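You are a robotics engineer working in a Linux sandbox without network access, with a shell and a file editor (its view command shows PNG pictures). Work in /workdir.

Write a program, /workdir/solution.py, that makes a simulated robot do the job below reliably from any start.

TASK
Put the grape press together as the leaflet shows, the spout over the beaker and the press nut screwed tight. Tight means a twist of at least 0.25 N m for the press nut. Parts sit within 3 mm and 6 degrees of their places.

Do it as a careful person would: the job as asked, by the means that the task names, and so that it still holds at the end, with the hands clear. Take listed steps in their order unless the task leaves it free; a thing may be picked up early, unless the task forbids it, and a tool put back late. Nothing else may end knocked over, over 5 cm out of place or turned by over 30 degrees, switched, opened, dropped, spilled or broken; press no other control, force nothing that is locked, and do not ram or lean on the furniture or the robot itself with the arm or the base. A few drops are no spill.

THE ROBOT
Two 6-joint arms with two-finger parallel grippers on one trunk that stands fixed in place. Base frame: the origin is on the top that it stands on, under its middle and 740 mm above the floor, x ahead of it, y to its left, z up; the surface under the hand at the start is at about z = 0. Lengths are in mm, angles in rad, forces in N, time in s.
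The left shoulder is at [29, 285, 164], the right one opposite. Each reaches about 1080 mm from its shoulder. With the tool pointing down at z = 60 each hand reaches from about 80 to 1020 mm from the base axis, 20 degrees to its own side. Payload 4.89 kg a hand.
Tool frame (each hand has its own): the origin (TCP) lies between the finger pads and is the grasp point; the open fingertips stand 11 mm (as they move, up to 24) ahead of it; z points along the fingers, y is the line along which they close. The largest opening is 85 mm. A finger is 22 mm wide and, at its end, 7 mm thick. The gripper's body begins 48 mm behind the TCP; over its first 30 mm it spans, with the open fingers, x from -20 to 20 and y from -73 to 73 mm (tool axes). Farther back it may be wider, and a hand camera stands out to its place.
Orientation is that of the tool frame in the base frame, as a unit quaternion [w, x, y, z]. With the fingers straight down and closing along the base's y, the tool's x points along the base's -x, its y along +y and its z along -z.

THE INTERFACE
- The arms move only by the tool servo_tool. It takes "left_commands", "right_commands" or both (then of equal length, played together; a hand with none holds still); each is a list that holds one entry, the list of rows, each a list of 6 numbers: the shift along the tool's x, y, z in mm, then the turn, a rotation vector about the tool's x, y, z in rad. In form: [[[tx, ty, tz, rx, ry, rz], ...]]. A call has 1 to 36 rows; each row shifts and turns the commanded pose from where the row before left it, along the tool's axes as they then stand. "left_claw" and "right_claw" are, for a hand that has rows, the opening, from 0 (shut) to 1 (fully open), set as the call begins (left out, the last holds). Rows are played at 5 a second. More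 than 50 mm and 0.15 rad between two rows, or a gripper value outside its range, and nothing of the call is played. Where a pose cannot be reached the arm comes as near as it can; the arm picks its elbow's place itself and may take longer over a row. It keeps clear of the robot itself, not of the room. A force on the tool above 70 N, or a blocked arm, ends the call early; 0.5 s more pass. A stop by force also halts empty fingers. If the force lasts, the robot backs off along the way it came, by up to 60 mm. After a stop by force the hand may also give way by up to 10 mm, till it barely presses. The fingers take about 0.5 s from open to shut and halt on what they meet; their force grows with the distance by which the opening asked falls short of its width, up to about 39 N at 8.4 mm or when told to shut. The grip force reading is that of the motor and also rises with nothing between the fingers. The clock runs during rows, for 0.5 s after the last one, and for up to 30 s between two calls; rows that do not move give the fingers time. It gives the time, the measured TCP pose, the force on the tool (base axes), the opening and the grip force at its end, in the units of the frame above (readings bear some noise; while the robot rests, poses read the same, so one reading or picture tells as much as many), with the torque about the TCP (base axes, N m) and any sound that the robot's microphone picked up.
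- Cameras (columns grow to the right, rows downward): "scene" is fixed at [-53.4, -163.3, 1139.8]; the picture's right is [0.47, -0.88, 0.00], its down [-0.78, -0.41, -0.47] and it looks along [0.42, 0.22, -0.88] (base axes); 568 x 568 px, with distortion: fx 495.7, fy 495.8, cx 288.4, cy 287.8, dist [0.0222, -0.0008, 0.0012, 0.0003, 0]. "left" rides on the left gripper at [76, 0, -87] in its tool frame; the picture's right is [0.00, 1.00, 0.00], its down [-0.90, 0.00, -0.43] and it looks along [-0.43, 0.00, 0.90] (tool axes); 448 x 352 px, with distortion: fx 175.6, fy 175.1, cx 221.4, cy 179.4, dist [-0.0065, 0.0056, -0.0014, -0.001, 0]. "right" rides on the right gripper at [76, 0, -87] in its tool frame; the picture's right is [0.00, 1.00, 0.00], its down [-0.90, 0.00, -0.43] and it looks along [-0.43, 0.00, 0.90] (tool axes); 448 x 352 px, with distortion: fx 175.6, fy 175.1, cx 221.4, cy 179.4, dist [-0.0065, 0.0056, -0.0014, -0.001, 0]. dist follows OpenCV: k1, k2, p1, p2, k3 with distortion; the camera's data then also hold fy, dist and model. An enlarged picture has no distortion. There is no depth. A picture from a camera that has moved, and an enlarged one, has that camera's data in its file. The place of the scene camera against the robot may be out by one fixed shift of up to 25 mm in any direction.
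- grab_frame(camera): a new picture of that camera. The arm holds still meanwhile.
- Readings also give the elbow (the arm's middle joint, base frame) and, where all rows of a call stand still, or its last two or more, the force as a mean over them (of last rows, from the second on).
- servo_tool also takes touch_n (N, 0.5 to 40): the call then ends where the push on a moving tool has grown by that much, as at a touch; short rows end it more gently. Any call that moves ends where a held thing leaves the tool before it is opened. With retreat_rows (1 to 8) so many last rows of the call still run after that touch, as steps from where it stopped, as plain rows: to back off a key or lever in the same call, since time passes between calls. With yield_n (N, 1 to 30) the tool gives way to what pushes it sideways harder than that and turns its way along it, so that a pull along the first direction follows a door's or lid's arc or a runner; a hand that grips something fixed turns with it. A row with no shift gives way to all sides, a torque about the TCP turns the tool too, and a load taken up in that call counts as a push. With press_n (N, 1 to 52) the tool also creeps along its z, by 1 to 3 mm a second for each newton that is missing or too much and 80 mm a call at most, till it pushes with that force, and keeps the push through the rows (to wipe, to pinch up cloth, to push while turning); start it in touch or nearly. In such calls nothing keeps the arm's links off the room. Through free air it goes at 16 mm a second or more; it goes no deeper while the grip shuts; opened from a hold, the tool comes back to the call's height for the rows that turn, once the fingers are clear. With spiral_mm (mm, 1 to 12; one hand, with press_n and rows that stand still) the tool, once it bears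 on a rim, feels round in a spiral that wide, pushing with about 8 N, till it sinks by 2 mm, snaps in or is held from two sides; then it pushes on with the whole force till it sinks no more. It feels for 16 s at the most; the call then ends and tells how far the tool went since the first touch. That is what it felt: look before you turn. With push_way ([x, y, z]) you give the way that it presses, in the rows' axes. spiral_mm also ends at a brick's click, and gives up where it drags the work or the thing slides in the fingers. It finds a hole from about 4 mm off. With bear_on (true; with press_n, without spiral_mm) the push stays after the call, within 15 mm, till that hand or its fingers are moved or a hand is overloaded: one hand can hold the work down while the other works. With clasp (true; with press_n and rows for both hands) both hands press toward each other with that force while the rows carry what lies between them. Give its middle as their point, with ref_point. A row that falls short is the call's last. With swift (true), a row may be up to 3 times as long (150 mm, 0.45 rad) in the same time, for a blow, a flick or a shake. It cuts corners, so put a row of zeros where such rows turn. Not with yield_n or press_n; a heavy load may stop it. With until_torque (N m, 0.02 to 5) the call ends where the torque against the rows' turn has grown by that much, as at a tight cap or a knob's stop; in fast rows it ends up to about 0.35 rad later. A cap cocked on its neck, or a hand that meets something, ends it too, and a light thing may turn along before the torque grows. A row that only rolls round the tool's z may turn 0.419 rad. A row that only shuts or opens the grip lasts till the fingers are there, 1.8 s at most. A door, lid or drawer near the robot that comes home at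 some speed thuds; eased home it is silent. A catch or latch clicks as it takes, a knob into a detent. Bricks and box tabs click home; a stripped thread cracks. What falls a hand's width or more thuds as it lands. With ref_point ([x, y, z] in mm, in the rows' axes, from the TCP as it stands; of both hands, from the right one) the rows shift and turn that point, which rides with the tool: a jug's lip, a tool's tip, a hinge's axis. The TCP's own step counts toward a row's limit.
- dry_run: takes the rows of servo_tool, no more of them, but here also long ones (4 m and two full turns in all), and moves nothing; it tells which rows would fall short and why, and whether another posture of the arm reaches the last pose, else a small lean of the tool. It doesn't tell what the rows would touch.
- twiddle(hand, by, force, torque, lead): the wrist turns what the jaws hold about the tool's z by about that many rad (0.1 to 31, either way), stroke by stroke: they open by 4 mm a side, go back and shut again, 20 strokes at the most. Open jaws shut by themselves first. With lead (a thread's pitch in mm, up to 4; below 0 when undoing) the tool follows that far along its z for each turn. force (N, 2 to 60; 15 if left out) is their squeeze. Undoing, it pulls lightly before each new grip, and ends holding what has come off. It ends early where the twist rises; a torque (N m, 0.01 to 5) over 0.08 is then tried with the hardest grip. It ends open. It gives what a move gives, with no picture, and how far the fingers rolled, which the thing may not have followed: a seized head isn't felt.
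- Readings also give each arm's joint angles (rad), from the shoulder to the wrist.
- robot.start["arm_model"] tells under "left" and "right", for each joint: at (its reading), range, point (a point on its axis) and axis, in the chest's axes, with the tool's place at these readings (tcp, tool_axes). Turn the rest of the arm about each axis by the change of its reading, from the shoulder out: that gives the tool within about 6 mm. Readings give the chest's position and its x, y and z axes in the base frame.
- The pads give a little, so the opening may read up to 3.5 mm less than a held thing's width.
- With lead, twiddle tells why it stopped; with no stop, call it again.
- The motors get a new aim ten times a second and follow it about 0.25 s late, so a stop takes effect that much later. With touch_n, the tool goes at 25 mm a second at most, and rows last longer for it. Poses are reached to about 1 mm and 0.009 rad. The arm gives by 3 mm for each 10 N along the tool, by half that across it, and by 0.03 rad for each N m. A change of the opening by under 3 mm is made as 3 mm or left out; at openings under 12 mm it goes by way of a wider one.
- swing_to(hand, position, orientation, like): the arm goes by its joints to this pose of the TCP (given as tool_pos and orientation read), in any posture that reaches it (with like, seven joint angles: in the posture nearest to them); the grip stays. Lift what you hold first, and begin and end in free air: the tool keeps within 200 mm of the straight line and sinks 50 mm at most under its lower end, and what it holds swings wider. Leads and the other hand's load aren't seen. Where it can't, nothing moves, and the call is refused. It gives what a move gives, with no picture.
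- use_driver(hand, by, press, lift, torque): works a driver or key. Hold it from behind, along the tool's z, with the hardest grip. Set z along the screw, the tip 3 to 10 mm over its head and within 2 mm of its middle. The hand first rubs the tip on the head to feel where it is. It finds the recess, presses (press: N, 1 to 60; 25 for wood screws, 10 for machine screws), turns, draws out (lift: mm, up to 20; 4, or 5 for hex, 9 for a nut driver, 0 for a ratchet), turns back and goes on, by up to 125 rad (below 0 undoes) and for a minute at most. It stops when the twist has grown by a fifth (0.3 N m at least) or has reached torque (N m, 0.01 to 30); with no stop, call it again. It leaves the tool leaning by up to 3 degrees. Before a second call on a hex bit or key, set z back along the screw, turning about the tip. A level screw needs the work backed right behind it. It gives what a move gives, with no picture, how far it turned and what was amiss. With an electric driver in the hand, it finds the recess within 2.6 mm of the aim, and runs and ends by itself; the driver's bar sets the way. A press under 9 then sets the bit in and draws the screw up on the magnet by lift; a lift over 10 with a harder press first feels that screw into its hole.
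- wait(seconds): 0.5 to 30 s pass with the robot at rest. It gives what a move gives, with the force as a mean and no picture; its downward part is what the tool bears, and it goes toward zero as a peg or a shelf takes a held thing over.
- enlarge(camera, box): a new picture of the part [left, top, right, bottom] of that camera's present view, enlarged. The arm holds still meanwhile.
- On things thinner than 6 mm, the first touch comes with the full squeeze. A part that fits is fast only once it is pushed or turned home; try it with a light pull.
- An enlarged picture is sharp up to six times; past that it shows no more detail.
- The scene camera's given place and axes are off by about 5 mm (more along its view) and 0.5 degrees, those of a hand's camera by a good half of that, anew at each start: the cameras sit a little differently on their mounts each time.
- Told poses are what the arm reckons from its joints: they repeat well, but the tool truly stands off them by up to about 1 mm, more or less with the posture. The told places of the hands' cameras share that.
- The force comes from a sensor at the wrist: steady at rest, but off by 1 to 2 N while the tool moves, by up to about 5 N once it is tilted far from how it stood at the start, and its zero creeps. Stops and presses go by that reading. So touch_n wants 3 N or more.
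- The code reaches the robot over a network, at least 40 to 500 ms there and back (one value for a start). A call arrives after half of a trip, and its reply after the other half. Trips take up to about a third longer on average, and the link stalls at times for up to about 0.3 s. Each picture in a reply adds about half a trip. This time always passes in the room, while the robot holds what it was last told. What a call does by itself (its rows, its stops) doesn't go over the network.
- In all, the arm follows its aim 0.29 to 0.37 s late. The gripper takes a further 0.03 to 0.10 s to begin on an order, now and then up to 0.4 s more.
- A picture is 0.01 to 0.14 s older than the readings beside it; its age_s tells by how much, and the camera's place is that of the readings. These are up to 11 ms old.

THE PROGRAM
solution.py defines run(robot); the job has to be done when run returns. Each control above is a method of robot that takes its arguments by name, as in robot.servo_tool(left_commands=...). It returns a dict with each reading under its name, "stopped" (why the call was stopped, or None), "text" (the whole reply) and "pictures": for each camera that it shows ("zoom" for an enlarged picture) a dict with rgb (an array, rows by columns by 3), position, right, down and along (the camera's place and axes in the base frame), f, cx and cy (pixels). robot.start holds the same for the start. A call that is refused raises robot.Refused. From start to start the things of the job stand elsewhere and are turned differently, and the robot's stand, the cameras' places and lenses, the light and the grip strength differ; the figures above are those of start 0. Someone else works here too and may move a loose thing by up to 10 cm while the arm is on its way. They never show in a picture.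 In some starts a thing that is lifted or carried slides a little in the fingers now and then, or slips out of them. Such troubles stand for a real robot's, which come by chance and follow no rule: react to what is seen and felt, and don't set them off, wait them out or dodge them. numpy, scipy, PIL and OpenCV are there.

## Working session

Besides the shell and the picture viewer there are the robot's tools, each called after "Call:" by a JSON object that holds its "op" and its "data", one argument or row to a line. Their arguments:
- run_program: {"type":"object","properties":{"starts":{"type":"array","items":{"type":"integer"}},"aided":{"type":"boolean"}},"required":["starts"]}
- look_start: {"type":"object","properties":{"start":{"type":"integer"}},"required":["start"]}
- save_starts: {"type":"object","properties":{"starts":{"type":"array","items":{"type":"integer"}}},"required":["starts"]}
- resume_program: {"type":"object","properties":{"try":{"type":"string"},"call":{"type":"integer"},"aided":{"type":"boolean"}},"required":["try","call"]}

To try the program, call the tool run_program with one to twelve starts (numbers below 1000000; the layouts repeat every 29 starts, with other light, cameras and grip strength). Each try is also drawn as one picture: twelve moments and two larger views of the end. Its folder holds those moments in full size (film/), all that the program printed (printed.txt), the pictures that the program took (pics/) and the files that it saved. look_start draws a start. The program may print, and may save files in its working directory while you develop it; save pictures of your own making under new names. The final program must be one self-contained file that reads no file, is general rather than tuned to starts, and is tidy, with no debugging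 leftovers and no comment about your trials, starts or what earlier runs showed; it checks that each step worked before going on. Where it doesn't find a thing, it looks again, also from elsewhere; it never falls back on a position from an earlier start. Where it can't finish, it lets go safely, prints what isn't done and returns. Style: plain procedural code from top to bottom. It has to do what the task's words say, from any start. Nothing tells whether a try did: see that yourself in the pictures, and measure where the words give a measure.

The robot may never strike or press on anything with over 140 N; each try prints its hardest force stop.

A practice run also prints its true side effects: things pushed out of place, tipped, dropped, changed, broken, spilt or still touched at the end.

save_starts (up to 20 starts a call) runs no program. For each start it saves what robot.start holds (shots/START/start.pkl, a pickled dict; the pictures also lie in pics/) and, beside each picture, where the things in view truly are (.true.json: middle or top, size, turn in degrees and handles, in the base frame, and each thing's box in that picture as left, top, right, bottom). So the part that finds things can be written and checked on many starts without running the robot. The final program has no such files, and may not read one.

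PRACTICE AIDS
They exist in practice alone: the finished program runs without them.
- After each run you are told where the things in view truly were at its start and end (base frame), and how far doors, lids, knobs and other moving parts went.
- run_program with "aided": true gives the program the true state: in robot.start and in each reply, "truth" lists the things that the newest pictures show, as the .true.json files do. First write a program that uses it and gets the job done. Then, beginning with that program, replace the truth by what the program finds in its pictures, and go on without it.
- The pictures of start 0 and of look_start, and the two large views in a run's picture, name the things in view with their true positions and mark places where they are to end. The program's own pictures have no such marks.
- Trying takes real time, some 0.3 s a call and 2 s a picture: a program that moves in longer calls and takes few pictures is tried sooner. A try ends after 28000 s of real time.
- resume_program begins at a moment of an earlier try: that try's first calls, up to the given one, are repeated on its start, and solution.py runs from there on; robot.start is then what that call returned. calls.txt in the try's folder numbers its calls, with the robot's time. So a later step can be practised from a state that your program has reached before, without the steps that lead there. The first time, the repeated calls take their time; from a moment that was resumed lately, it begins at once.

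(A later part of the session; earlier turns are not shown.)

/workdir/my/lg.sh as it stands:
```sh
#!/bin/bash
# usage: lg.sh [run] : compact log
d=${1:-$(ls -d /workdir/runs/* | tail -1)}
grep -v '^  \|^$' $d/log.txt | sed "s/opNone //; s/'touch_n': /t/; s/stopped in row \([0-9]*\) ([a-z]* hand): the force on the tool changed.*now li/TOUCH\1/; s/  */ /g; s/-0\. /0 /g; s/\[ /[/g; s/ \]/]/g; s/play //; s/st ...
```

Call:
{"op": "run_program", "data": {
  "starts": [70,76,79,82,84,85,45,59,65,63,57,60]
}}

```text
start 70: the program ran to its end; ended at 2533 s after 1525 calls; force stops 0; side effects: none; picture: runs/039_start70/film.png
truly, at the start (base frame, mm): press stand middle [339.0, 72.0, 112.0], turned -93.0 degrees; juice pan middle [431.0, 425.0, 27.0], turned 3.0 degrees; top hoop middle [215.0, 470.0, 21.0], turned 180.0 degrees; enamel beaker middle [497.0, 237.0, 38.0], turned -88.0 degrees; thrust washer middle [247.0, 324.0, 25.0], turned -87.0 degrees; stave middle [426.0, -97.0, 64.0], turned -88.0 degrees; stave middle [427.0, -153.0, 64.0], turned -88.0 degrees; stave middle [429.0, -209.0, 64.0], turned -88.0 degrees; stave middle [431.0, -265.0, 64.0], turned -88.0 degrees; stave middle [433.0, -321.0, 64.0], turned -88.0 degrees; stave middle [481.0, -95.0, 64.0], turned -88.0 degrees; stave middle [482.0, -151.0, 64.0], turned -88.0 degrees; stave middle [484.0, -207.0, 64.0], turned -88.0 degrees; stave middle [486.0, -263.0, 64.0], turned -88.0 degrees; stave middle [488.0, -319.0, 64.0], turned -88.0 degrees; strainer disc middle [332.0, -127.0, 23.0], turned -88.0 degrees
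truly, at the end (base frame, mm): press stand middle [339.0, 72.0, 112.0], turned -93.0 degrees; juice pan middle [364.0, 70.0, 87.0], turned -93.0 degrees; top hoop middle [379.0, 70.0, 173.0], turned 146.0 degrees; enamel beaker middle [253.0, 76.0, 39.0], turned 150.0 degrees; thrust washer middle [379.0, 70.0, 201.0], turned -44.0 degrees; stave middle [397.0, 118.0, 129.0], turned 159.0 degrees; stave middle [423.0, 98.0, 129.0], turned -57.0 degrees; stave middle [431.0, 67.0, 129.0], turned -93.0 degrees; stave middle [420.0, 37.0, 129.0], turned -128.0 degrees; stave middle [365.0, 120.0, 129.0], turned -165.0 degrees; stave middle [393.0, 19.0, 129.0], turned -165.0 degrees; stave middle [360.0, 21.0, 129.0], turned 159.0 degrees; stave middle [335.0, 41.0, 129.0], turned -57.0 degrees; stave middle [326.0, 72.0, 129.0], turned 87.0 degrees; stave middle [338.0, 102.0, 129.0], turned -129.0 degrees; strainer disc middle [379.0, 70.0, 91.0], turned 32.0 degrees
beaker: dropped for a test
beaker: the fingers met something beside the beaker
beaker: the beaker was not found
strainer: dropped for a test
stave: dropped for a test
stave: dropped for a test
hoop: dropped for a test
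The press is put together and its nut is tight.

start 76: the program ran to its end; ended at 1437 s after 860 calls; force stops 0; side effects: none; picture: runs/039_start76/film.png
truly, at the start (base frame, mm): press stand middle [337.0, 83.0, 112.0], turned -87.0 degrees; juice pan middle [430.0, 409.0, 27.0], turned -1.0 degrees; top hoop middle [226.0, 471.0, 22.0], turned -114.0 degrees; enamel beaker middle [457.0, 248.0, 38.0], turned 94.0 degrees; thrust washer middle [238.0, 323.0, 25.0], turned -91.0 degrees; stave middle [440.0, -98.0, 64.0], turned -90.0 degrees; stave middle [440.0, -154.0, 64.0], turned -90.0 degrees; stave middle [440.0, -210.0, 64.0], turned -90.0 degrees; stave middle [440.0, -266.0, 64.0], turned -90.0 degrees; stave middle [440.0, -322.0, 64.0], turned -90.0 degrees; stave middle [495.0, -98.0, 64.0], turned -90.0 degrees; stave middle [495.0, -154.0, 64.0], turned -90.0 degrees; stave middle [495.0, -210.0, 64.0], turned -90.0 degrees; stave middle [495.0, -266.0, 64.0], turned -90.0 degrees; stave middle [495.0, -322.0, 64.0], turned -90.0 degrees; strainer disc middle [311.0, -131.0, 23.0], turned -77.0 degrees
truly, at the end (base frame, mm): press stand middle [337.0, 83.0, 112.0], turned -87.0 degrees; juice pan middle [362.0, 84.0, 87.0], turned -88.0 degrees; top hoop middle [377.0, 85.0, 173.0], turned 165.0 degrees; enamel beaker middle [252.0, 79.0, 39.0], turned -104.0 degrees; thrust washer middle [377.0, 85.0, 201.0], turned -65.0 degrees; stave middle [333.0, 114.0, 129.0], turned -124.0 degrees; stave middle [359.0, 134.0, 129.0], turned -161.0 degrees; stave middle [392.0, 135.0, 129.0], turned 164.0 degrees; stave middle [419.0, 117.0, 129.0], turned -52.0 degrees; stave middle [429.0, 86.0, 129.0],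 turned 92.0 degrees; stave middle [420.0, 55.0, 129.0], turned -125.0 degrees; stave middle [394.0, 35.0, 129.0], turned -160.0 degrees; stave middle [362.0, 35.0, 129.0], turned 163.0 degrees; stave middle [335.0, 53.0, 129.0], turned -53.0 degrees; stave middle [324.0, 83.0, 129.0], turned 92.0 degrees; strainer disc middle [377.0, 85.0, 91.0], turned -10.0 degrees
beaker: dropped for a test
pan: dropped for a test
nut: dropped for a test
The press is put together and its nut is tight.

start 79: the program ran to its end; ended at 1899 s after 1064 calls; force stops 0; side effects: none; picture: runs/039_start79/film.png
truly, at the start (base frame, mm): press stand middle [367.0, 74.0, 112.0], turned -94.0 degrees; juice pan middle [423.0, 415.0, 27.0], turned 2.0 degrees; top hoop middle [249.0, 434.0, 23.0], turned -88.0 degrees; enamel beaker middle [466.0, 234.0, 38.0], turned -122.0 degrees; thrust washer middle [236.0, 319.0, 25.0], turned -88.0 degrees; stave middle [440.0, -98.0, 64.0], turned -90.0 degrees; stave middle [440.0, -154.0, 64.0], turned -90.0 degrees; stave middle [440.0, -210.0, 64.0], turned -90.0 degrees; stave middle [440.0, -266.0, 64.0], turned -90.0 degrees; stave middle [440.0, -322.0, 64.0], turned -90.0 degrees; stave middle [495.0, -98.0, 64.0], turned -90.0 degrees; stave middle [495.0, -154.0, 64.0], turned -90.0 degrees; stave middle [495.0, -210.0, 64.0], turned -90.0 degrees; stave middle [495.0, -266.0, 64.0], turned -90.0 degrees; stave middle [495.0, -322.0, 64.0], turned -90.0 degrees; strainer disc middle [345.0, -125.0, 23.0], turned -90.0 degrees
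truly, at the end (base frame, mm): press stand middle [367.0, 74.0, 112.0], turned -94.0 degrees; juice pan middle [392.0, 71.0, 87.0], turned -94.0 degrees; top hoop middle [407.0, 71.0, 173.0], turned -139.0 degrees; enamel beaker middle [282.0, 80.0, 39.0], turned 81.0 degrees; thrust washer middle [407.0, 71.0, 202.0], turned -142.0 degrees; stave middle [367.0, 104.0, 129.0], turned -130.0 degrees; stave middle [394.0, 121.0, 129.0], turned -166.0 degrees; stave middle [426.0, 119.0, 129.0], turned 158.0 degrees; stave middle [451.0, 98.0, 129.0], turned -58.0 degrees; stave middle [459.0, 67.0, 129.0], turned 86.0 degrees; stave middle [447.0, 37.0, 129.0], turned -129.0 degrees; stave middle [420.0, 20.0, 129.0], turned -165.0 degrees; stave middle [387.0, 22.0, 129.0], turned 158.0 degrees; stave middle [363.0, 43.0, 129.0], turned -58.0 degrees; stave middle [354.0, 74.0, 129.0], turned 87.0 degrees; strainer disc middle [407.0, 71.0, 92.0], turned -27.0 degrees
beaker: dropped for a test
pan: dropped for a test
plate: dropped for a test
block: dropped for a test
nut: neither hand can take it
nut: neither hand can take it
nut: neither hand can take it
nut: neither hand can take it
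nut: neither hand can take it
nut: neither hand can take it
nut: neither hand can take it
nut: neither hand can take it
nut: neither hand can take it
nut: neither hand can take it
nut: neither hand can take it
nut: neither hand can take it
nut: neither hand can take it
nut: neither hand can take it
Stopped: the nut could not be put in its place. Not done: nut.

start 82: the program ran to its end; ended at 1906 s after 1030 calls; force stops 0; side effects: none; picture: runs/039_start82/film.png
truly, at the start (base frame, mm): press stand middle [350.0, 70.0, 112.0], turned -90.0 degrees; juice pan middle [434.0, 387.0, 27.0], turned -3.0 degrees; enamel beaker middle [437.0, 252.0, 38.0], turned 173.0 degrees; thrust washer middle [240.0, 307.0, 25.0], turned -93.0 degrees; stave middle [425.0, -99.0, 64.0], turned -93.0 degrees; stave middle [423.0, -155.0, 64.0], turned -93.0 degrees; stave middle [420.0, -210.0, 64.0], turned -93.0 degrees; stave middle [418.0, -266.0, 64.0], turned -93.0 degrees; stave middle [415.0, -322.0, 64.0], turned -93.0 degrees; stave middle [480.0, -101.0, 64.0], turned -93.0 degrees; stave middle [478.0, -157.0, 64.0], turned -93.0 degrees; stave middle [475.0, -213.0, 64.0], turned -93.0 degrees; stave middle [473.0, -269.0, 64.0], turned -93.0 degrees; stave middle [470.0, -325.0, 64.0], turned -93.0 degrees; strainer disc middle [310.0, -126.0, 23.0], turned 174.0 degrees; pressing plate middle [265.0, -379.0, 36.0], turned 175.0 degrees
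truly, at the end (base frame, mm): press stand middle [350.0, 70.0, 112.0], turned -90.0 degrees; juice pan middle [375.0, 70.0, 87.0], turned -90.0 degrees; top hoop middle [390.0, 71.0, 173.0], turned -101.0 degrees; enamel beaker middle [264.0, 70.0, 39.0], turned -142.0 degrees; thrust washer middle [390.0, 70.0, 201.0], turned -126.0 degrees; stave middle [374.0, 120.0, 129.0], turned -162.0 degrees; stave middle [406.0, 119.0, 129.0], turned 161.0 degrees; stave middle [432.0, 100.0, 129.0], turned 126.0 degrees; stave middle [347.0, 101.0, 129.0], turned -127.0 degrees; stave middle [442.0, 69.0, 129.0], turned 90.0 degrees; stave middle [432.0, 38.0, 129.0], turned -127.0 degrees; stave middle [405.0, 20.0, 129.0], turned -163.0 degrees; stave middle [373.0, 20.0, 129.0], turned 161.0 degrees; stave middle [347.0, 39.0, 129.0], turned -55.0 degrees; stave middle [337.0, 70.0, 129.0], turned 90.0 degrees; strainer disc middle [389.0, 70.0, 91.0], turned -112.0 degrees
stave: dropped for a test
plate: the plate is no longer where it was
plate: the left hand was stopped in row 5 (left hand): the held thing left the tool; the commanded pose is now
plate: the left hand was stopped in row 5 (left hand): the held thing left the tool; the commanded pose is now
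The press is put together and its nut is tight.

start 84: the program ran to its end; ended at 1642 s after 847 calls; force stops 0; side effects: none; picture: runs/039_start84/film.png
truly, at the start (base frame, mm): press stand middle [350.0, 70.0, 112.0], turned -90.0 degrees; juice pan middle [440.0, 400.0, 27.0], turned 0.0 degrees; top hoop middle [218.0, 508.0, 18.0], turned -1.0 degrees; enamel beaker middle [437.0, 230.0, 38.0], turned 10.0 degrees; thrust washer middle [250.0, 310.0, 25.0], turned -90.0 degrees; stave middle [435.0, -96.0, 64.0], turned -87.0 degrees; stave middle [438.0, -152.0, 64.0], turned -87.0 degrees; stave middle [441.0, -208.0, 64.0], turned -87.0 degrees; stave middle [443.0, -264.0, 64.0], turned -87.0 degrees; stave middle [446.0, -320.0, 64.0], turned -87.0 degrees; stave middle [490.0, -94.0, 64.0], turned -87.0 degrees; stave middle [493.0, -150.0, 64.0], turned -87.0 degrees; stave middle [496.0, -205.0, 64.0], turned -87.0 degrees; stave middle [498.0, -261.0, 64.0], turned -87.0 degrees; stave middle [501.0, -317.0, 64.0], turned -87.0 degrees; strainer disc middle [341.0, -128.0, 23.0], turned -87.0 degrees
truly, at the end (base frame, mm): press stand middle [350.0, 70.0, 112.0], turned -90.0 degrees; juice pan middle [376.0, 70.0, 87.0], turned -91.0 degrees; top hoop middle [390.0, 70.0, 173.0], turned -64.0 degrees; enamel beaker middle [265.0, 70.0, 39.0], turned 9.0 degrees; thrust washer middle [389.0, 70.0, 201.0], turned -156.0 degrees; stave middle [349.0, 101.0, 129.0], turned -127.0 degrees; stave middle [375.0, 119.0, 129.0], turned -162.0 degrees; stave middle [407.0, 119.0, 129.0], turned 161.0 degrees; stave middle [433.0, 100.0, 129.0], turned -54.0 degrees; stave middle [443.0, 69.0, 129.0], turned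 89.0 degrees; stave middle [433.0, 38.0, 129.0], turned -126.0 degrees; stave middle [406.0, 20.0, 129.0], turned -163.0 degrees; stave middle [374.0, 20.0, 129.0], turned 161.0 degrees; stave middle [348.0, 39.0, 129.0], turned -55.0 degrees; stave middle [338.0, 70.0, 129.0], turned 89.0 degrees; strainer disc middle [391.0, 70.0, 91.0], turned -23.0 degrees
plate: dropped for a test
block: dropped for a test
washer: the left hand was stopped in row 5 (left hand): the held thing left the tool; the commanded pose is no
The press is put together and its nut is tight.

start 85: the program ran to its end; ended at 1556 s after 906 calls; force stops 0; side effects: none; picture: runs/039_start85/film.png
truly, at the start (base frame, mm): press stand middle [350.0, 70.0, 112.0], turned -90.0 degrees; juice pan middle [432.0, 388.0, 27.0], turned 1.0 degrees; top hoop middle [209.0, 435.0, 21.0], turned 2.0 degrees; enamel beaker middle [434.0, 227.0, 38.0], turned -76.0 degrees; stave middle [440.0, -98.0, 64.0], turned -90.0 degrees; stave middle [440.0, -154.0, 64.0], turned -90.0 degrees; stave middle [440.0, -210.0, 64.0], turned -90.0 degrees; stave middle [440.0, -266.0, 64.0], turned -90.0 degrees; stave middle [440.0, -322.0, 64.0], turned -90.0 degrees; stave middle [495.0, -98.0, 64.0], turned -90.0 degrees; stave middle [495.0, -154.0, 64.0], turned -90.0 degrees; stave middle [495.0, -210.0, 64.0], turned -90.0 degrees; stave middle [495.0, -266.0, 64.0], turned -90.0 degrees; stave middle [495.0, -322.0, 64.0], turned -90.0 degrees; strainer disc middle [345.0, -125.0, 23.0], turned -90.0 degrees; pressing plate middle [318.0, -375.0, 38.0], turned 173.0 degrees
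truly, at the end (base frame, mm): press stand middle [350.0, 70.0, 112.0], turned -90.0 degrees; juice pan middle [375.0, 70.0, 87.0], turned -91.0 degrees; top hoop middle [389.0, 72.0, 173.0], turned -56.0 degrees; enamel beaker middle [264.0, 70.0, 39.0], turned -75.0 degrees; thrust washer middle [390.0, 70.0, 201.0], turned -85.0 degrees; stave middle [374.0, 119.0, 129.0], turned -163.0 degrees; stave middle [407.0, 119.0, 129.0], turned -19.0 degrees; stave middle [348.0, 101.0, 129.0], turned 53.0 degrees; stave middle [433.0, 100.0, 129.0], turned -55.0 degrees; stave middle [442.0, 69.0, 129.0], turned 89.0 degrees; stave middle [432.0, 38.0, 129.0], turned -127.0 degrees; stave middle [405.0, 20.0, 129.0], turned -163.0 degrees; stave middle [373.0, 20.0, 129.0], turned 162.0 degrees; stave middle [347.0, 39.0, 129.0], turned -55.0 degrees; stave middle [338.0, 70.0, 129.0], turned 89.0 degrees; strainer disc middle [390.0, 70.0, 91.0], turned -23.0 degrees
stave: dropped for a test
washer: dropped for a test
The press is put together and its nut is tight.

start 45: the program ran to its end; ended at 2064 s after 1232 calls; force stops 0; side effects: none; picture: runs/039_start45/film.png
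truly, at the start (base frame, mm): press stand middle [350.0, 70.0, 112.0], turned -90.0 degrees; juice pan middle [442.0, 411.0, 27.0], turned -174.0 degrees; enamel beaker middle [503.0, 252.0, 38.0], turned 71.0 degrees; thrust washer middle [250.0, 310.0, 25.0], turned -90.0 degrees; stave middle [436.0, -98.0, 64.0], turned -89.0 degrees; stave middle [437.0, -154.0, 64.0], turned -89.0 degrees; stave middle [438.0, -210.0, 64.0], turned -89.0 degrees; stave middle [439.0, -266.0, 64.0], turned -89.0 degrees; stave middle [440.0, -322.0, 64.0], turned -89.0 degrees; stave middle [491.0, -97.0, 64.0], turned -89.0 degrees; stave middle [492.0, -153.0, 64.0], turned -89.0 degrees; stave middle [493.0, -209.0, 64.0], turned -89.0 degrees; stave middle [494.0, -265.0, 64.0], turned -89.0 degrees; stave middle [495.0, -321.0, 64.0], turned -89.0 degrees; strainer disc middle [334.0, -131.0, 23.0], turned 159.0 degrees; pressing plate middle [343.0, -297.0, 42.0], turned 175.0 degrees
truly, at the end (base frame, mm): press stand middle [350.0, 70.0, 112.0], turned -90.0 degrees; juice pan middle [375.0, 71.0, 87.0], turned -90.0 degrees; top hoop middle [390.0, 71.0, 173.0], turned 2.0 degrees; enamel beaker middle [265.0, 70.0, 39.0], turned -78.0 degrees; thrust washer middle [390.0, 70.0, 202.0], turned -103.0 degrees; stave middle [374.0, 121.0, 129.0], turned -162.0 degrees; stave middle [406.0, 121.0, 129.0], turned 162.0 degrees; stave middle [432.0, 102.0, 129.0], turned -54.0 degrees; stave middle [443.0, 71.0, 129.0], turned -90.0 degrees; stave middle [432.0, 40.0, 129.0], turned 54.0 degrees; stave middle [406.0, 21.0, 129.0], turned -162.0 degrees; stave middle [374.0, 21.0, 129.0], turned -18.0 degrees; stave middle [348.0, 102.0, 129.0], turned 54.0 degrees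; stave middle [348.0, 40.0, 129.0], turned -54.0 degrees; stave middle [338.0, 71.0, 129.0], turned 90.0 degrees; strainer disc middle [390.0, 69.0, 92.0], turned -140.0 degrees
nut: neither hand can take it
beaker: the beaker is no longer where it was
pan: dropped for a test
stave: dropped for a test
stave: the right hand was stopped in row 10 (right hand): the held thing left the tool; the commanded pose is 
hoop: dropped for a test
nut: neither hand can take it
nut: neither hand can take it
nut: neither hand can take it
nut: neither hand can take it
nut: neither hand can take it
nut: neither hand can take it
nut: neither hand can take it
nut: neither hand can take it
nut: neither hand can take it
nut: neither hand can take it
nut: neither hand can take it
nut: neither hand can take it
nut: neither hand can take it
Stopped: the nut could not be put in its place. Not done: nut.

start 59: the program ran to its end; ended at 1733 s after 972 calls; force stops 0; side effects: none; picture: runs/039_start59/film.png
truly, at the start (base frame, mm): press stand middle [350.0, 70.0, 112.0], turned -90.0 degrees; juice pan middle [434.0, 395.0, 27.0], turned 0.0 degrees; top hoop middle [204.0, 467.0, 19.0], turned 93.0 degrees; enamel beaker middle [496.0, 221.0, 38.0], turned -72.0 degrees; thrust washer middle [244.0, 304.0, 25.0], turned -90.0 degrees; stave middle [457.0, -95.0, 64.0], turned -85.0 degrees; stave middle [462.0, -150.0, 64.0], turned -85.0 degrees; stave middle [467.0, -206.0, 64.0], turned -85.0 degrees; stave middle [472.0, -262.0, 64.0], turned -85.0 degrees; stave middle [477.0, -318.0, 64.0], turned -85.0 degrees; stave middle [512.0, -90.0, 64.0], turned -85.0 degrees; stave middle [517.0, -145.0, 64.0], turned -85.0 degrees; stave middle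 [522.0, -201.0, 64.0], turned -85.0 degrees; stave middle [527.0, -257.0, 64.0], turned -85.0 degrees; stave middle [532.0, -313.0, 64.0], turned -85.0 degrees; strainer disc middle [365.0, -130.0, 23.0], turned -85.0 degrees
truly, at the end (base frame, mm): press stand middle [350.0, 70.0, 112.0], turned -90.0 degrees; juice pan middle [376.0, 70.0, 87.0], turned -91.0 degrees; top hoop middle [390.0, 71.0, 173.0], turned 20.0 degrees; enamel beaker middle [265.0, 70.0, 39.0], turned 112.0 degrees; thrust washer middle [390.0, 71.0, 201.0], turned -102.0 degrees; stave middle [375.0, 120.0, 129.0], turned -163.0 degrees; stave middle [407.0, 119.0, 129.0], turned -18.0 degrees; stave middle [349.0, 101.0, 129.0], turned 53.0 degrees; stave middle [433.0, 99.0, 129.0], turned 125.0 degrees; stave middle [443.0, 68.0, 129.0], turned 89.0 degrees; stave middle [432.0, 38.0, 129.0], turned -127.0 degrees; stave middle [406.0, 20.0, 129.0], turned -163.0 degrees; stave middle [374.0, 20.0, 129.0], turned 161.0 degrees; stave middle [348.0, 39.0, 129.0], turned 125.0 degrees; stave middle [338.0, 70.0, 129.0], turned 90.0 degrees; strainer disc middle [390.0, 70.0, 91.0], turned -25.0 degrees
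beaker: the beaker is no longer where it was
strainer: dropped for a test
stave: dropped for a test
plate: dropped for a test
The press is put together and its nut is tight.

start 65: the program ran to its end; ended at 1727 s after 973 calls; force stops 0; side effects: none; picture: runs/039_start65/film.png
truly, at the start (base frame, mm): press stand middle [350.0, 70.0, 112.0], turned -90.0 degrees; juice pan middle [447.0, 414.0, 27.0], turned -178.0 degrees; top hoop middle [233.0, 495.0, 19.0], turned -159.0 degrees; enamel beaker middle [479.0, 242.0, 38.0], turned -87.0 degrees; thrust washer middle [246.0, 299.0, 25.0], turned -87.0 degrees; stave middle [432.0, -92.0, 64.0], turned -83.0 degrees; stave middle [439.0, -147.0, 64.0], turned -83.0 degrees; stave middle [446.0, -203.0, 64.0], turned -83.0 degrees; stave middle [453.0, -258.0, 64.0], turned -83.0 degrees; stave middle [460.0, -314.0, 64.0], turned -83.0 degrees; stave middle [487.0, -85.0, 64.0], turned -83.0 degrees; stave middle [494.0, -141.0, 64.0], turned -83.0 degrees; stave middle [501.0, -196.0, 64.0], turned -83.0 degrees; stave middle [508.0, -252.0, 64.0], turned -83.0 degrees; stave middle [515.0, -307.0, 64.0], turned -83.0 degrees; strainer disc middle [341.0, -130.0, 23.0], turned -83.0 degrees
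truly, at the end (base frame, mm): press stand middle [350.0, 70.0, 112.0], turned -90.0 degrees; juice pan middle [375.0, 71.0, 87.0], turned -89.0 degrees; top hoop middle [390.0, 70.0, 173.0], turned -4.0 degrees; enamel beaker middle [264.0, 70.0, 39.0], turned -90.0 degrees; thrust washer middle [390.0, 70.0, 201.0], turned -146.0 degrees; stave middle [405.0, 121.0, 129.0], turned 162.0 degrees; stave middle [432.0, 102.0, 129.0], turned -53.0 degrees; stave middle [373.0, 120.0, 129.0], turned -161.0 degrees; stave middle [442.0, 71.0, 129.0], turned 91.0 degrees; stave middle [432.0, 40.0, 129.0], turned 55.0 degrees; stave middle [406.0, 21.0, 129.0], turned -161.0 degrees; stave middle [374.0, 21.0, 129.0], turned -17.0 degrees; stave middle [347.0, 101.0, 129.0], turned -125.0 degrees; stave middle [347.0, 40.0, 129.0], turned 127.0 degrees; stave middle [337.0, 70.0, 129.0], turned 91.0 degrees; strainer disc middle [390.0, 71.0, 91.0], turned -23.0 degrees
stave: dropped for a test
hoop: dropped for a test
plate: dropped for a test
plate: the right hand was stopped in row 4 (right hand): the held thing left the tool; the commanded pose is n
The press is put together and its nut is tight.

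start 63: the program ran to its end; ended at 2607 s after 1384 calls; force stops 0; side effects: none; picture: runs/039_start63/film.png
truly, at the start (base frame, mm): press stand middle [300.0, -5.0, 112.0], turned -88.0 degrees; juice pan middle [423.0, 330.0, 27.0], turned 4.0 degrees; top hoop middle [227.0, 365.0, 23.0], turned -165.0 degrees; enamel beaker middle [497.0, 119.0, 32.0], turned -73.0 degrees; thrust washer middle [240.0, 226.0, 25.0], turned -86.0 degrees; stave middle [450.0, -205.0, 64.0], turned -93.0 degrees; stave middle [447.0, -261.0, 64.0], turned -93.0 degrees; stave middle [444.0, -317.0, 64.0], turned -93.0 degrees; stave middle [440.0, -373.0, 64.0], turned -93.0 degrees; stave middle [437.0, -429.0, 64.0], turned -93.0 degrees; stave middle [505.0, -208.0, 64.0], turned -93.0 degrees; stave middle [502.0, -264.0, 64.0], turned -93.0 degrees; stave middle [498.0, -320.0, 64.0], turned -93.0 degrees; stave middle [495.0, -376.0, 64.0], turned -93.0 degrees; stave middle [492.0, -432.0, 64.0], turned -93.0 degrees; strainer disc middle [353.0, -227.0, 23.0], turned -93.0 degrees
truly, at the end (base frame, mm): press stand middle [300.0, -5.0, 112.0], turned -88.0 degrees; juice pan middle [325.0, -4.0, 87.0], turned -87.0 degrees; top hoop middle [341.0, -4.0, 173.0], turned 178.0 degrees; enamel beaker middle [216.0, -7.0, 39.0], turned -108.0 degrees; thrust washer middle [341.0, -4.0, 201.0], turned -117.0 degrees; stave middle [380.0, 29.0, 129.0], turned -51.0 degrees; stave middle [392.0, -1.0, 129.0], turned 93.0 degrees; stave middle [296.0, 25.0, 129.0], turned -123.0 degrees; stave middle [383.0, -32.0, 129.0], turned 57.0 degrees; stave middle [321.0, 45.0, 129.0], turned 21.0 degrees; stave middle [358.0, -52.0, 129.0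], turned -159.0 degrees; stave middle [326.0, -54.0, 129.0], turned 165.0 degrees; stave middle [299.0, -37.0, 129.0], turned 129.0 degrees; stave middle [287.0, -6.0, 129.0], turned -87.0 degrees; strainer disc middle [340.0, -4.0, 91.0], turned -4.0 degrees; pressing plate middle [341.0, -3.0, 127.0], turned 39.0 degrees
beaker: the left hand was stopped in row 7 (left hand): the held thing left the tool; the commanded pose is no
beaker: the fingers met something beside the beaker
beaker: the left hand was stopped in row 9 (left hand): the arm was blocked; the commanded pose is now the mea
pan: the pan is no longer where it was
stave: dropped for a test
stave: dropped for a test
stave: dropped for a test
stave: dropped for a test
hoop: dropped for a test
plate: dropped for a test
The press is put together and its nut is tight.

start 57: the program ran to its end; ended at 2088 s after 977 calls; force stops 0; side effects: none; picture: runs/039_start57/film.png
truly, at the start (base frame, mm): press stand middle [275.0, 118.0, 112.0], turned 91.0 degrees; juice pan middle [439.0, 445.0, 27.0], turned 0.0 degrees; top hoop middle [228.0, 534.0, 19.0], turned -162.0 degrees; enamel beaker middle [460.0, 293.0, 38.0], turned 159.0 degrees; thrust washer middle [248.0, 356.0, 25.0], turned -90.0 degrees; stave middle [440.0, -48.0, 64.0], turned -90.0 degrees; stave middle [440.0, -104.0, 64.0], turned -90.0 degrees; stave middle [440.0, -160.0, 64.0], turned -90.0 degrees; stave middle [440.0, -216.0, 64.0], turned -90.0 degrees; stave middle [440.0, -272.0, 64.0], turned -90.0 degrees; stave middle [495.0, -48.0, 64.0], turned -90.0 degrees; stave middle [495.0, -104.0, 64.0], turned -90.0 degrees; stave middle [495.0, -160.0, 64.0], turned -90.0 degrees; stave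 middle [495.0, -216.0, 64.0], turned -90.0 degrees; stave middle [495.0, -272.0, 64.0], turned -90.0 degrees; strainer disc middle [345.0, -75.0, 23.0], turned -90.0 degrees
truly, at the end (base frame, mm): press stand middle [275.0, 118.0, 112.0], turned 91.0 degrees; juice pan middle [249.0, 118.0, 87.0], turned 91.0 degrees; top hoop middle [235.0, 117.0, 173.0], turned 135.0 degrees; enamel beaker middle [359.0, 119.0, 39.0], turned -171.0 degrees; thrust washer middle [235.0, 116.0, 201.0], turned -66.0 degrees; stave middle [278.0, 88.0, 129.0], turned -125.0 degrees; stave middle [252.0, 69.0, 129.0], turned -161.0 degrees; stave middle [219.0, 68.0, 129.0], turned 163.0 degrees; stave middle [193.0, 86.0, 129.0], turned -53.0 degrees; stave middle [182.0, 117.0, 129.0], turned -89.0 degrees; stave middle [192.0, 148.0, 129.0], turned -124.0 degrees; stave middle [217.0, 168.0, 129.0], turned 19.0 degrees; stave middle [250.0, 168.0, 129.0], turned -17.0 degrees; stave middle [276.0, 150.0, 129.0], turned -53.0 degrees; stave middle [287.0, 119.0, 129.0], turned -89.0 degrees; strainer disc middle [234.0, 117.0, 92.0], turned -7.0 degrees
pan: dropped for a test
stave: dropped for a test
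stave: dropped for a test
stave: the left hand was stopped in row 4 (left hand): the held thing left the tool; the commanded pose is now
washer: dropped for a test
The press is put together and its nut is tight.

start 60: the program ran to its end; ended at 2036 s after 1016 calls; force stops 0; side effects: none; picture: runs/039_start60/film.png
truly, at the start (base frame, mm): press stand middle [347.0, 87.0, 112.0], turned -92.0 degrees; juice pan middle [442.0, 414.0, 27.0], turned -3.0 degrees; enamel beaker middle [495.0, 274.0, 38.0], turned 103.0 degrees; stave middle [442.0, -120.0, 64.0], turned -100.0 degrees; stave middle [432.0, -175.0, 64.0], turned -100.0 degrees; stave middle [422.0, -230.0, 64.0], turned -100.0 degrees; stave middle [412.0, -285.0, 64.0], turned -100.0 degrees; stave middle [402.0, -340.0, 64.0], turned -100.0 degrees; stave middle [496.0, -130.0, 64.0], turned -100.0 degrees; stave middle [486.0, -185.0, 64.0], turned -100.0 degrees; stave middle [476.0, -240.0, 64.0], turned -100.0 degrees; stave middle [466.0, -295.0, 64.0], turned -100.0 degrees; stave middle [456.0, -350.0, 64.0], turned -100.0 degrees; strainer disc middle [358.0, -138.0, 23.0], turned -79.0 degrees; pressing plate middle [311.0, -350.0, 42.0], turned -159.0 degrees; spacer block middle [202.0, -167.0, 25.0], turned -92.0 degrees
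truly, at the end (base frame, mm): press stand middle [347.0, 87.0, 112.0], turned -92.0 degrees; juice pan middle [372.0, 85.0, 87.0], turned -92.0 degrees; top hoop middle [386.0, 85.0, 173.0], turned -110.0 degrees; enamel beaker middle [261.0, 90.0, 39.0], turned 103.0 degrees; thrust washer middle [387.0, 86.0, 201.0], turned -143.0 degrees; stave middle [373.0, 135.0, 129.0], turned -164.0 degrees; stave middle [405.0, 134.0, 129.0], turned 161.0 degrees; stave middle [430.0, 114.0, 129.0], turned 124.0 degrees; stave middle [346.0, 117.0, 129.0], turned -128.0 degrees; stave middle [439.0, 83.0, 129.0], turned -91.0 degrees; stave middle [428.0, 53.0, 129.0], turned -128.0 degrees; stave middle [402.0, 34.0, 129.0], turned -164.0 degrees; stave middle [369.0, 35.0, 129.0], turned 160.0 degrees; stave middle [344.0, 55.0, 129.0], turned -56.0 degrees; stave middle [335.0, 86.0, 129.0], turned -92.0 degrees; strainer disc middle [386.0, 85.0, 91.0], turned -6.0 degrees
pan: dropped for a test
stave: dropped for a test
stave: dropped for a test
stave: dropped for a test
block: dropped for a test
The press is put together and its nut is tight.
```

```bash
cd /workdir && for s in 79 45; do my/lg.sh runs/039_start$s | grep "nut\|STEP 1 \|STEP 19" | grep -v "loose\|PRINT" | head -12 | cut -c1-150; echo; done
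```

```text
[54 t96] === STEP 1 beaker 0
[761 t1327] === STEP 19 nut 0
[763 t1330] sight nut left [297.7 233.7 36.]
[766 t1333] fit#144 nut v[184] s0.82 [298.9 234.4 35.3] tilt3.3 d[1.3 0.6 21.3] rv[1.5 -5. -179.7]
[769 t1340] fit#145 nut v[184, 185] s0.45 [298.6 234.2 30.8] tilt3.8 d[0.4 -0.1 -4.6] rv[5. -0.2 -179.7]
[769 t1340] fit#146 nut v[184, 185] s0.84 [298.8 234.7 38.2] tilt179.5 d[-0.1 -0.1 24.6] rv[3.5 2.4 0.1]
[769 t1340] RECOVER left nut 85.2 [218.7 194.9 295.1] from None
[777 t1354] fit#148 nut v[186, 188] s0.18 [404. 78.3 215.4] tilt1.7 d[3.3 -6.9 0.4] rv[-0.8 -1.9 126.5]
[779 t1359] sight nut left [297.7 233. 36.]
[782 t1362] fit#149 nut v[190] s0.80 [298.8 234.8 36.] tilt3.2 d[1. 1.8 22.] rv[1.9 -4.6 -179.6]
[785 t1369] fit#150 nut v[190, 191] s0.46 [298.9 234.8 35.6] tilt2.8 d[-0.1 0.1 -0.4] rv[-0.8 -1.1 -179.5]
[785 t1369] fit#151 nut v[190, 191] s0.50 [298.6 234.8 47.7] tilt179.3 d[0. 0.4 19.9] rv[2.7 -1.1 0.5]

[57 t97] fit#3 nut v[23] s0.67 [334.7 161.5 18.] tilt97.9 d[-17.7 -33. 4.] rv[-97.9 -3.1 0.2]
[60 t102] fit#4 nut v[23, 24] s0.65 [333.6 191.9 12.1] tilt99.0 d[-0.1 1.6 31.] rv[-162.7 -11.2 0.4]
[60 t102] fit#5 nut v[23, 24] s0.55 [336.6 161.2 14.3] tilt98.7 d[1.6 -7.1 2.] rv[-17.7 0.2 1.]
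[60 t102] RECOVER left nut 85.1 [254.8 92.9 295.4] from None
[66 t112] fit#6 nut v[26] s0.70 [334.2 161.3 15.9] tilt97.2 d[-18. -32.9 1.9] rv[-97.1 -4.3 -1.]
[69 t116] fit#7 nut v[26, 27] s0.72 [333.8 192.1 18.6] tilt99.4 d[0.9 -6.4 30.2] rv[-163. -12.2 0.6]
[69 t116] fit#8 nut v[26, 27] s0.55 [334.3 161.3 18.5] tilt96.9 d[-0.5 -4.9 1.7] rv[-16.3 0.1 0.2]
[71 t116] plan left nut STOPGAP w24 tilt1.6 c15.6 dry2 cpu0.5 at[328.1 179.1 45.] z[0.2 0. -1.] roll-0.5 strain0.0 put[341.1 281.7 68.9] z[0 -0.1 -1.]
[74 t129] fit#9 nut v[28] s0.71 [333.5 191.5 18.4] tilt99.3 d[-0.3 -0.1 0.6] rv[-0.1 0 0.1]
[90 t159] === STEP 1 beaker 0
[972 t1633] === STEP 19 nut 0
[974 t1636] sight nut left [352.8 276.1 36.]
```

```bash
cd /workdir && ls && wc -l src/*.py
```

```text
build.py
my
pics
runs
shots
solution.py
src
src_031
src_033
src_035
src_036
src_039
start0
   203 src/a_head.py
   286 src/b_motion.py
   488 src/c_vision.py
   346 src/d_look.py
   612 src/e_job.py
   120 src/z_dev.py
  2055 total
```

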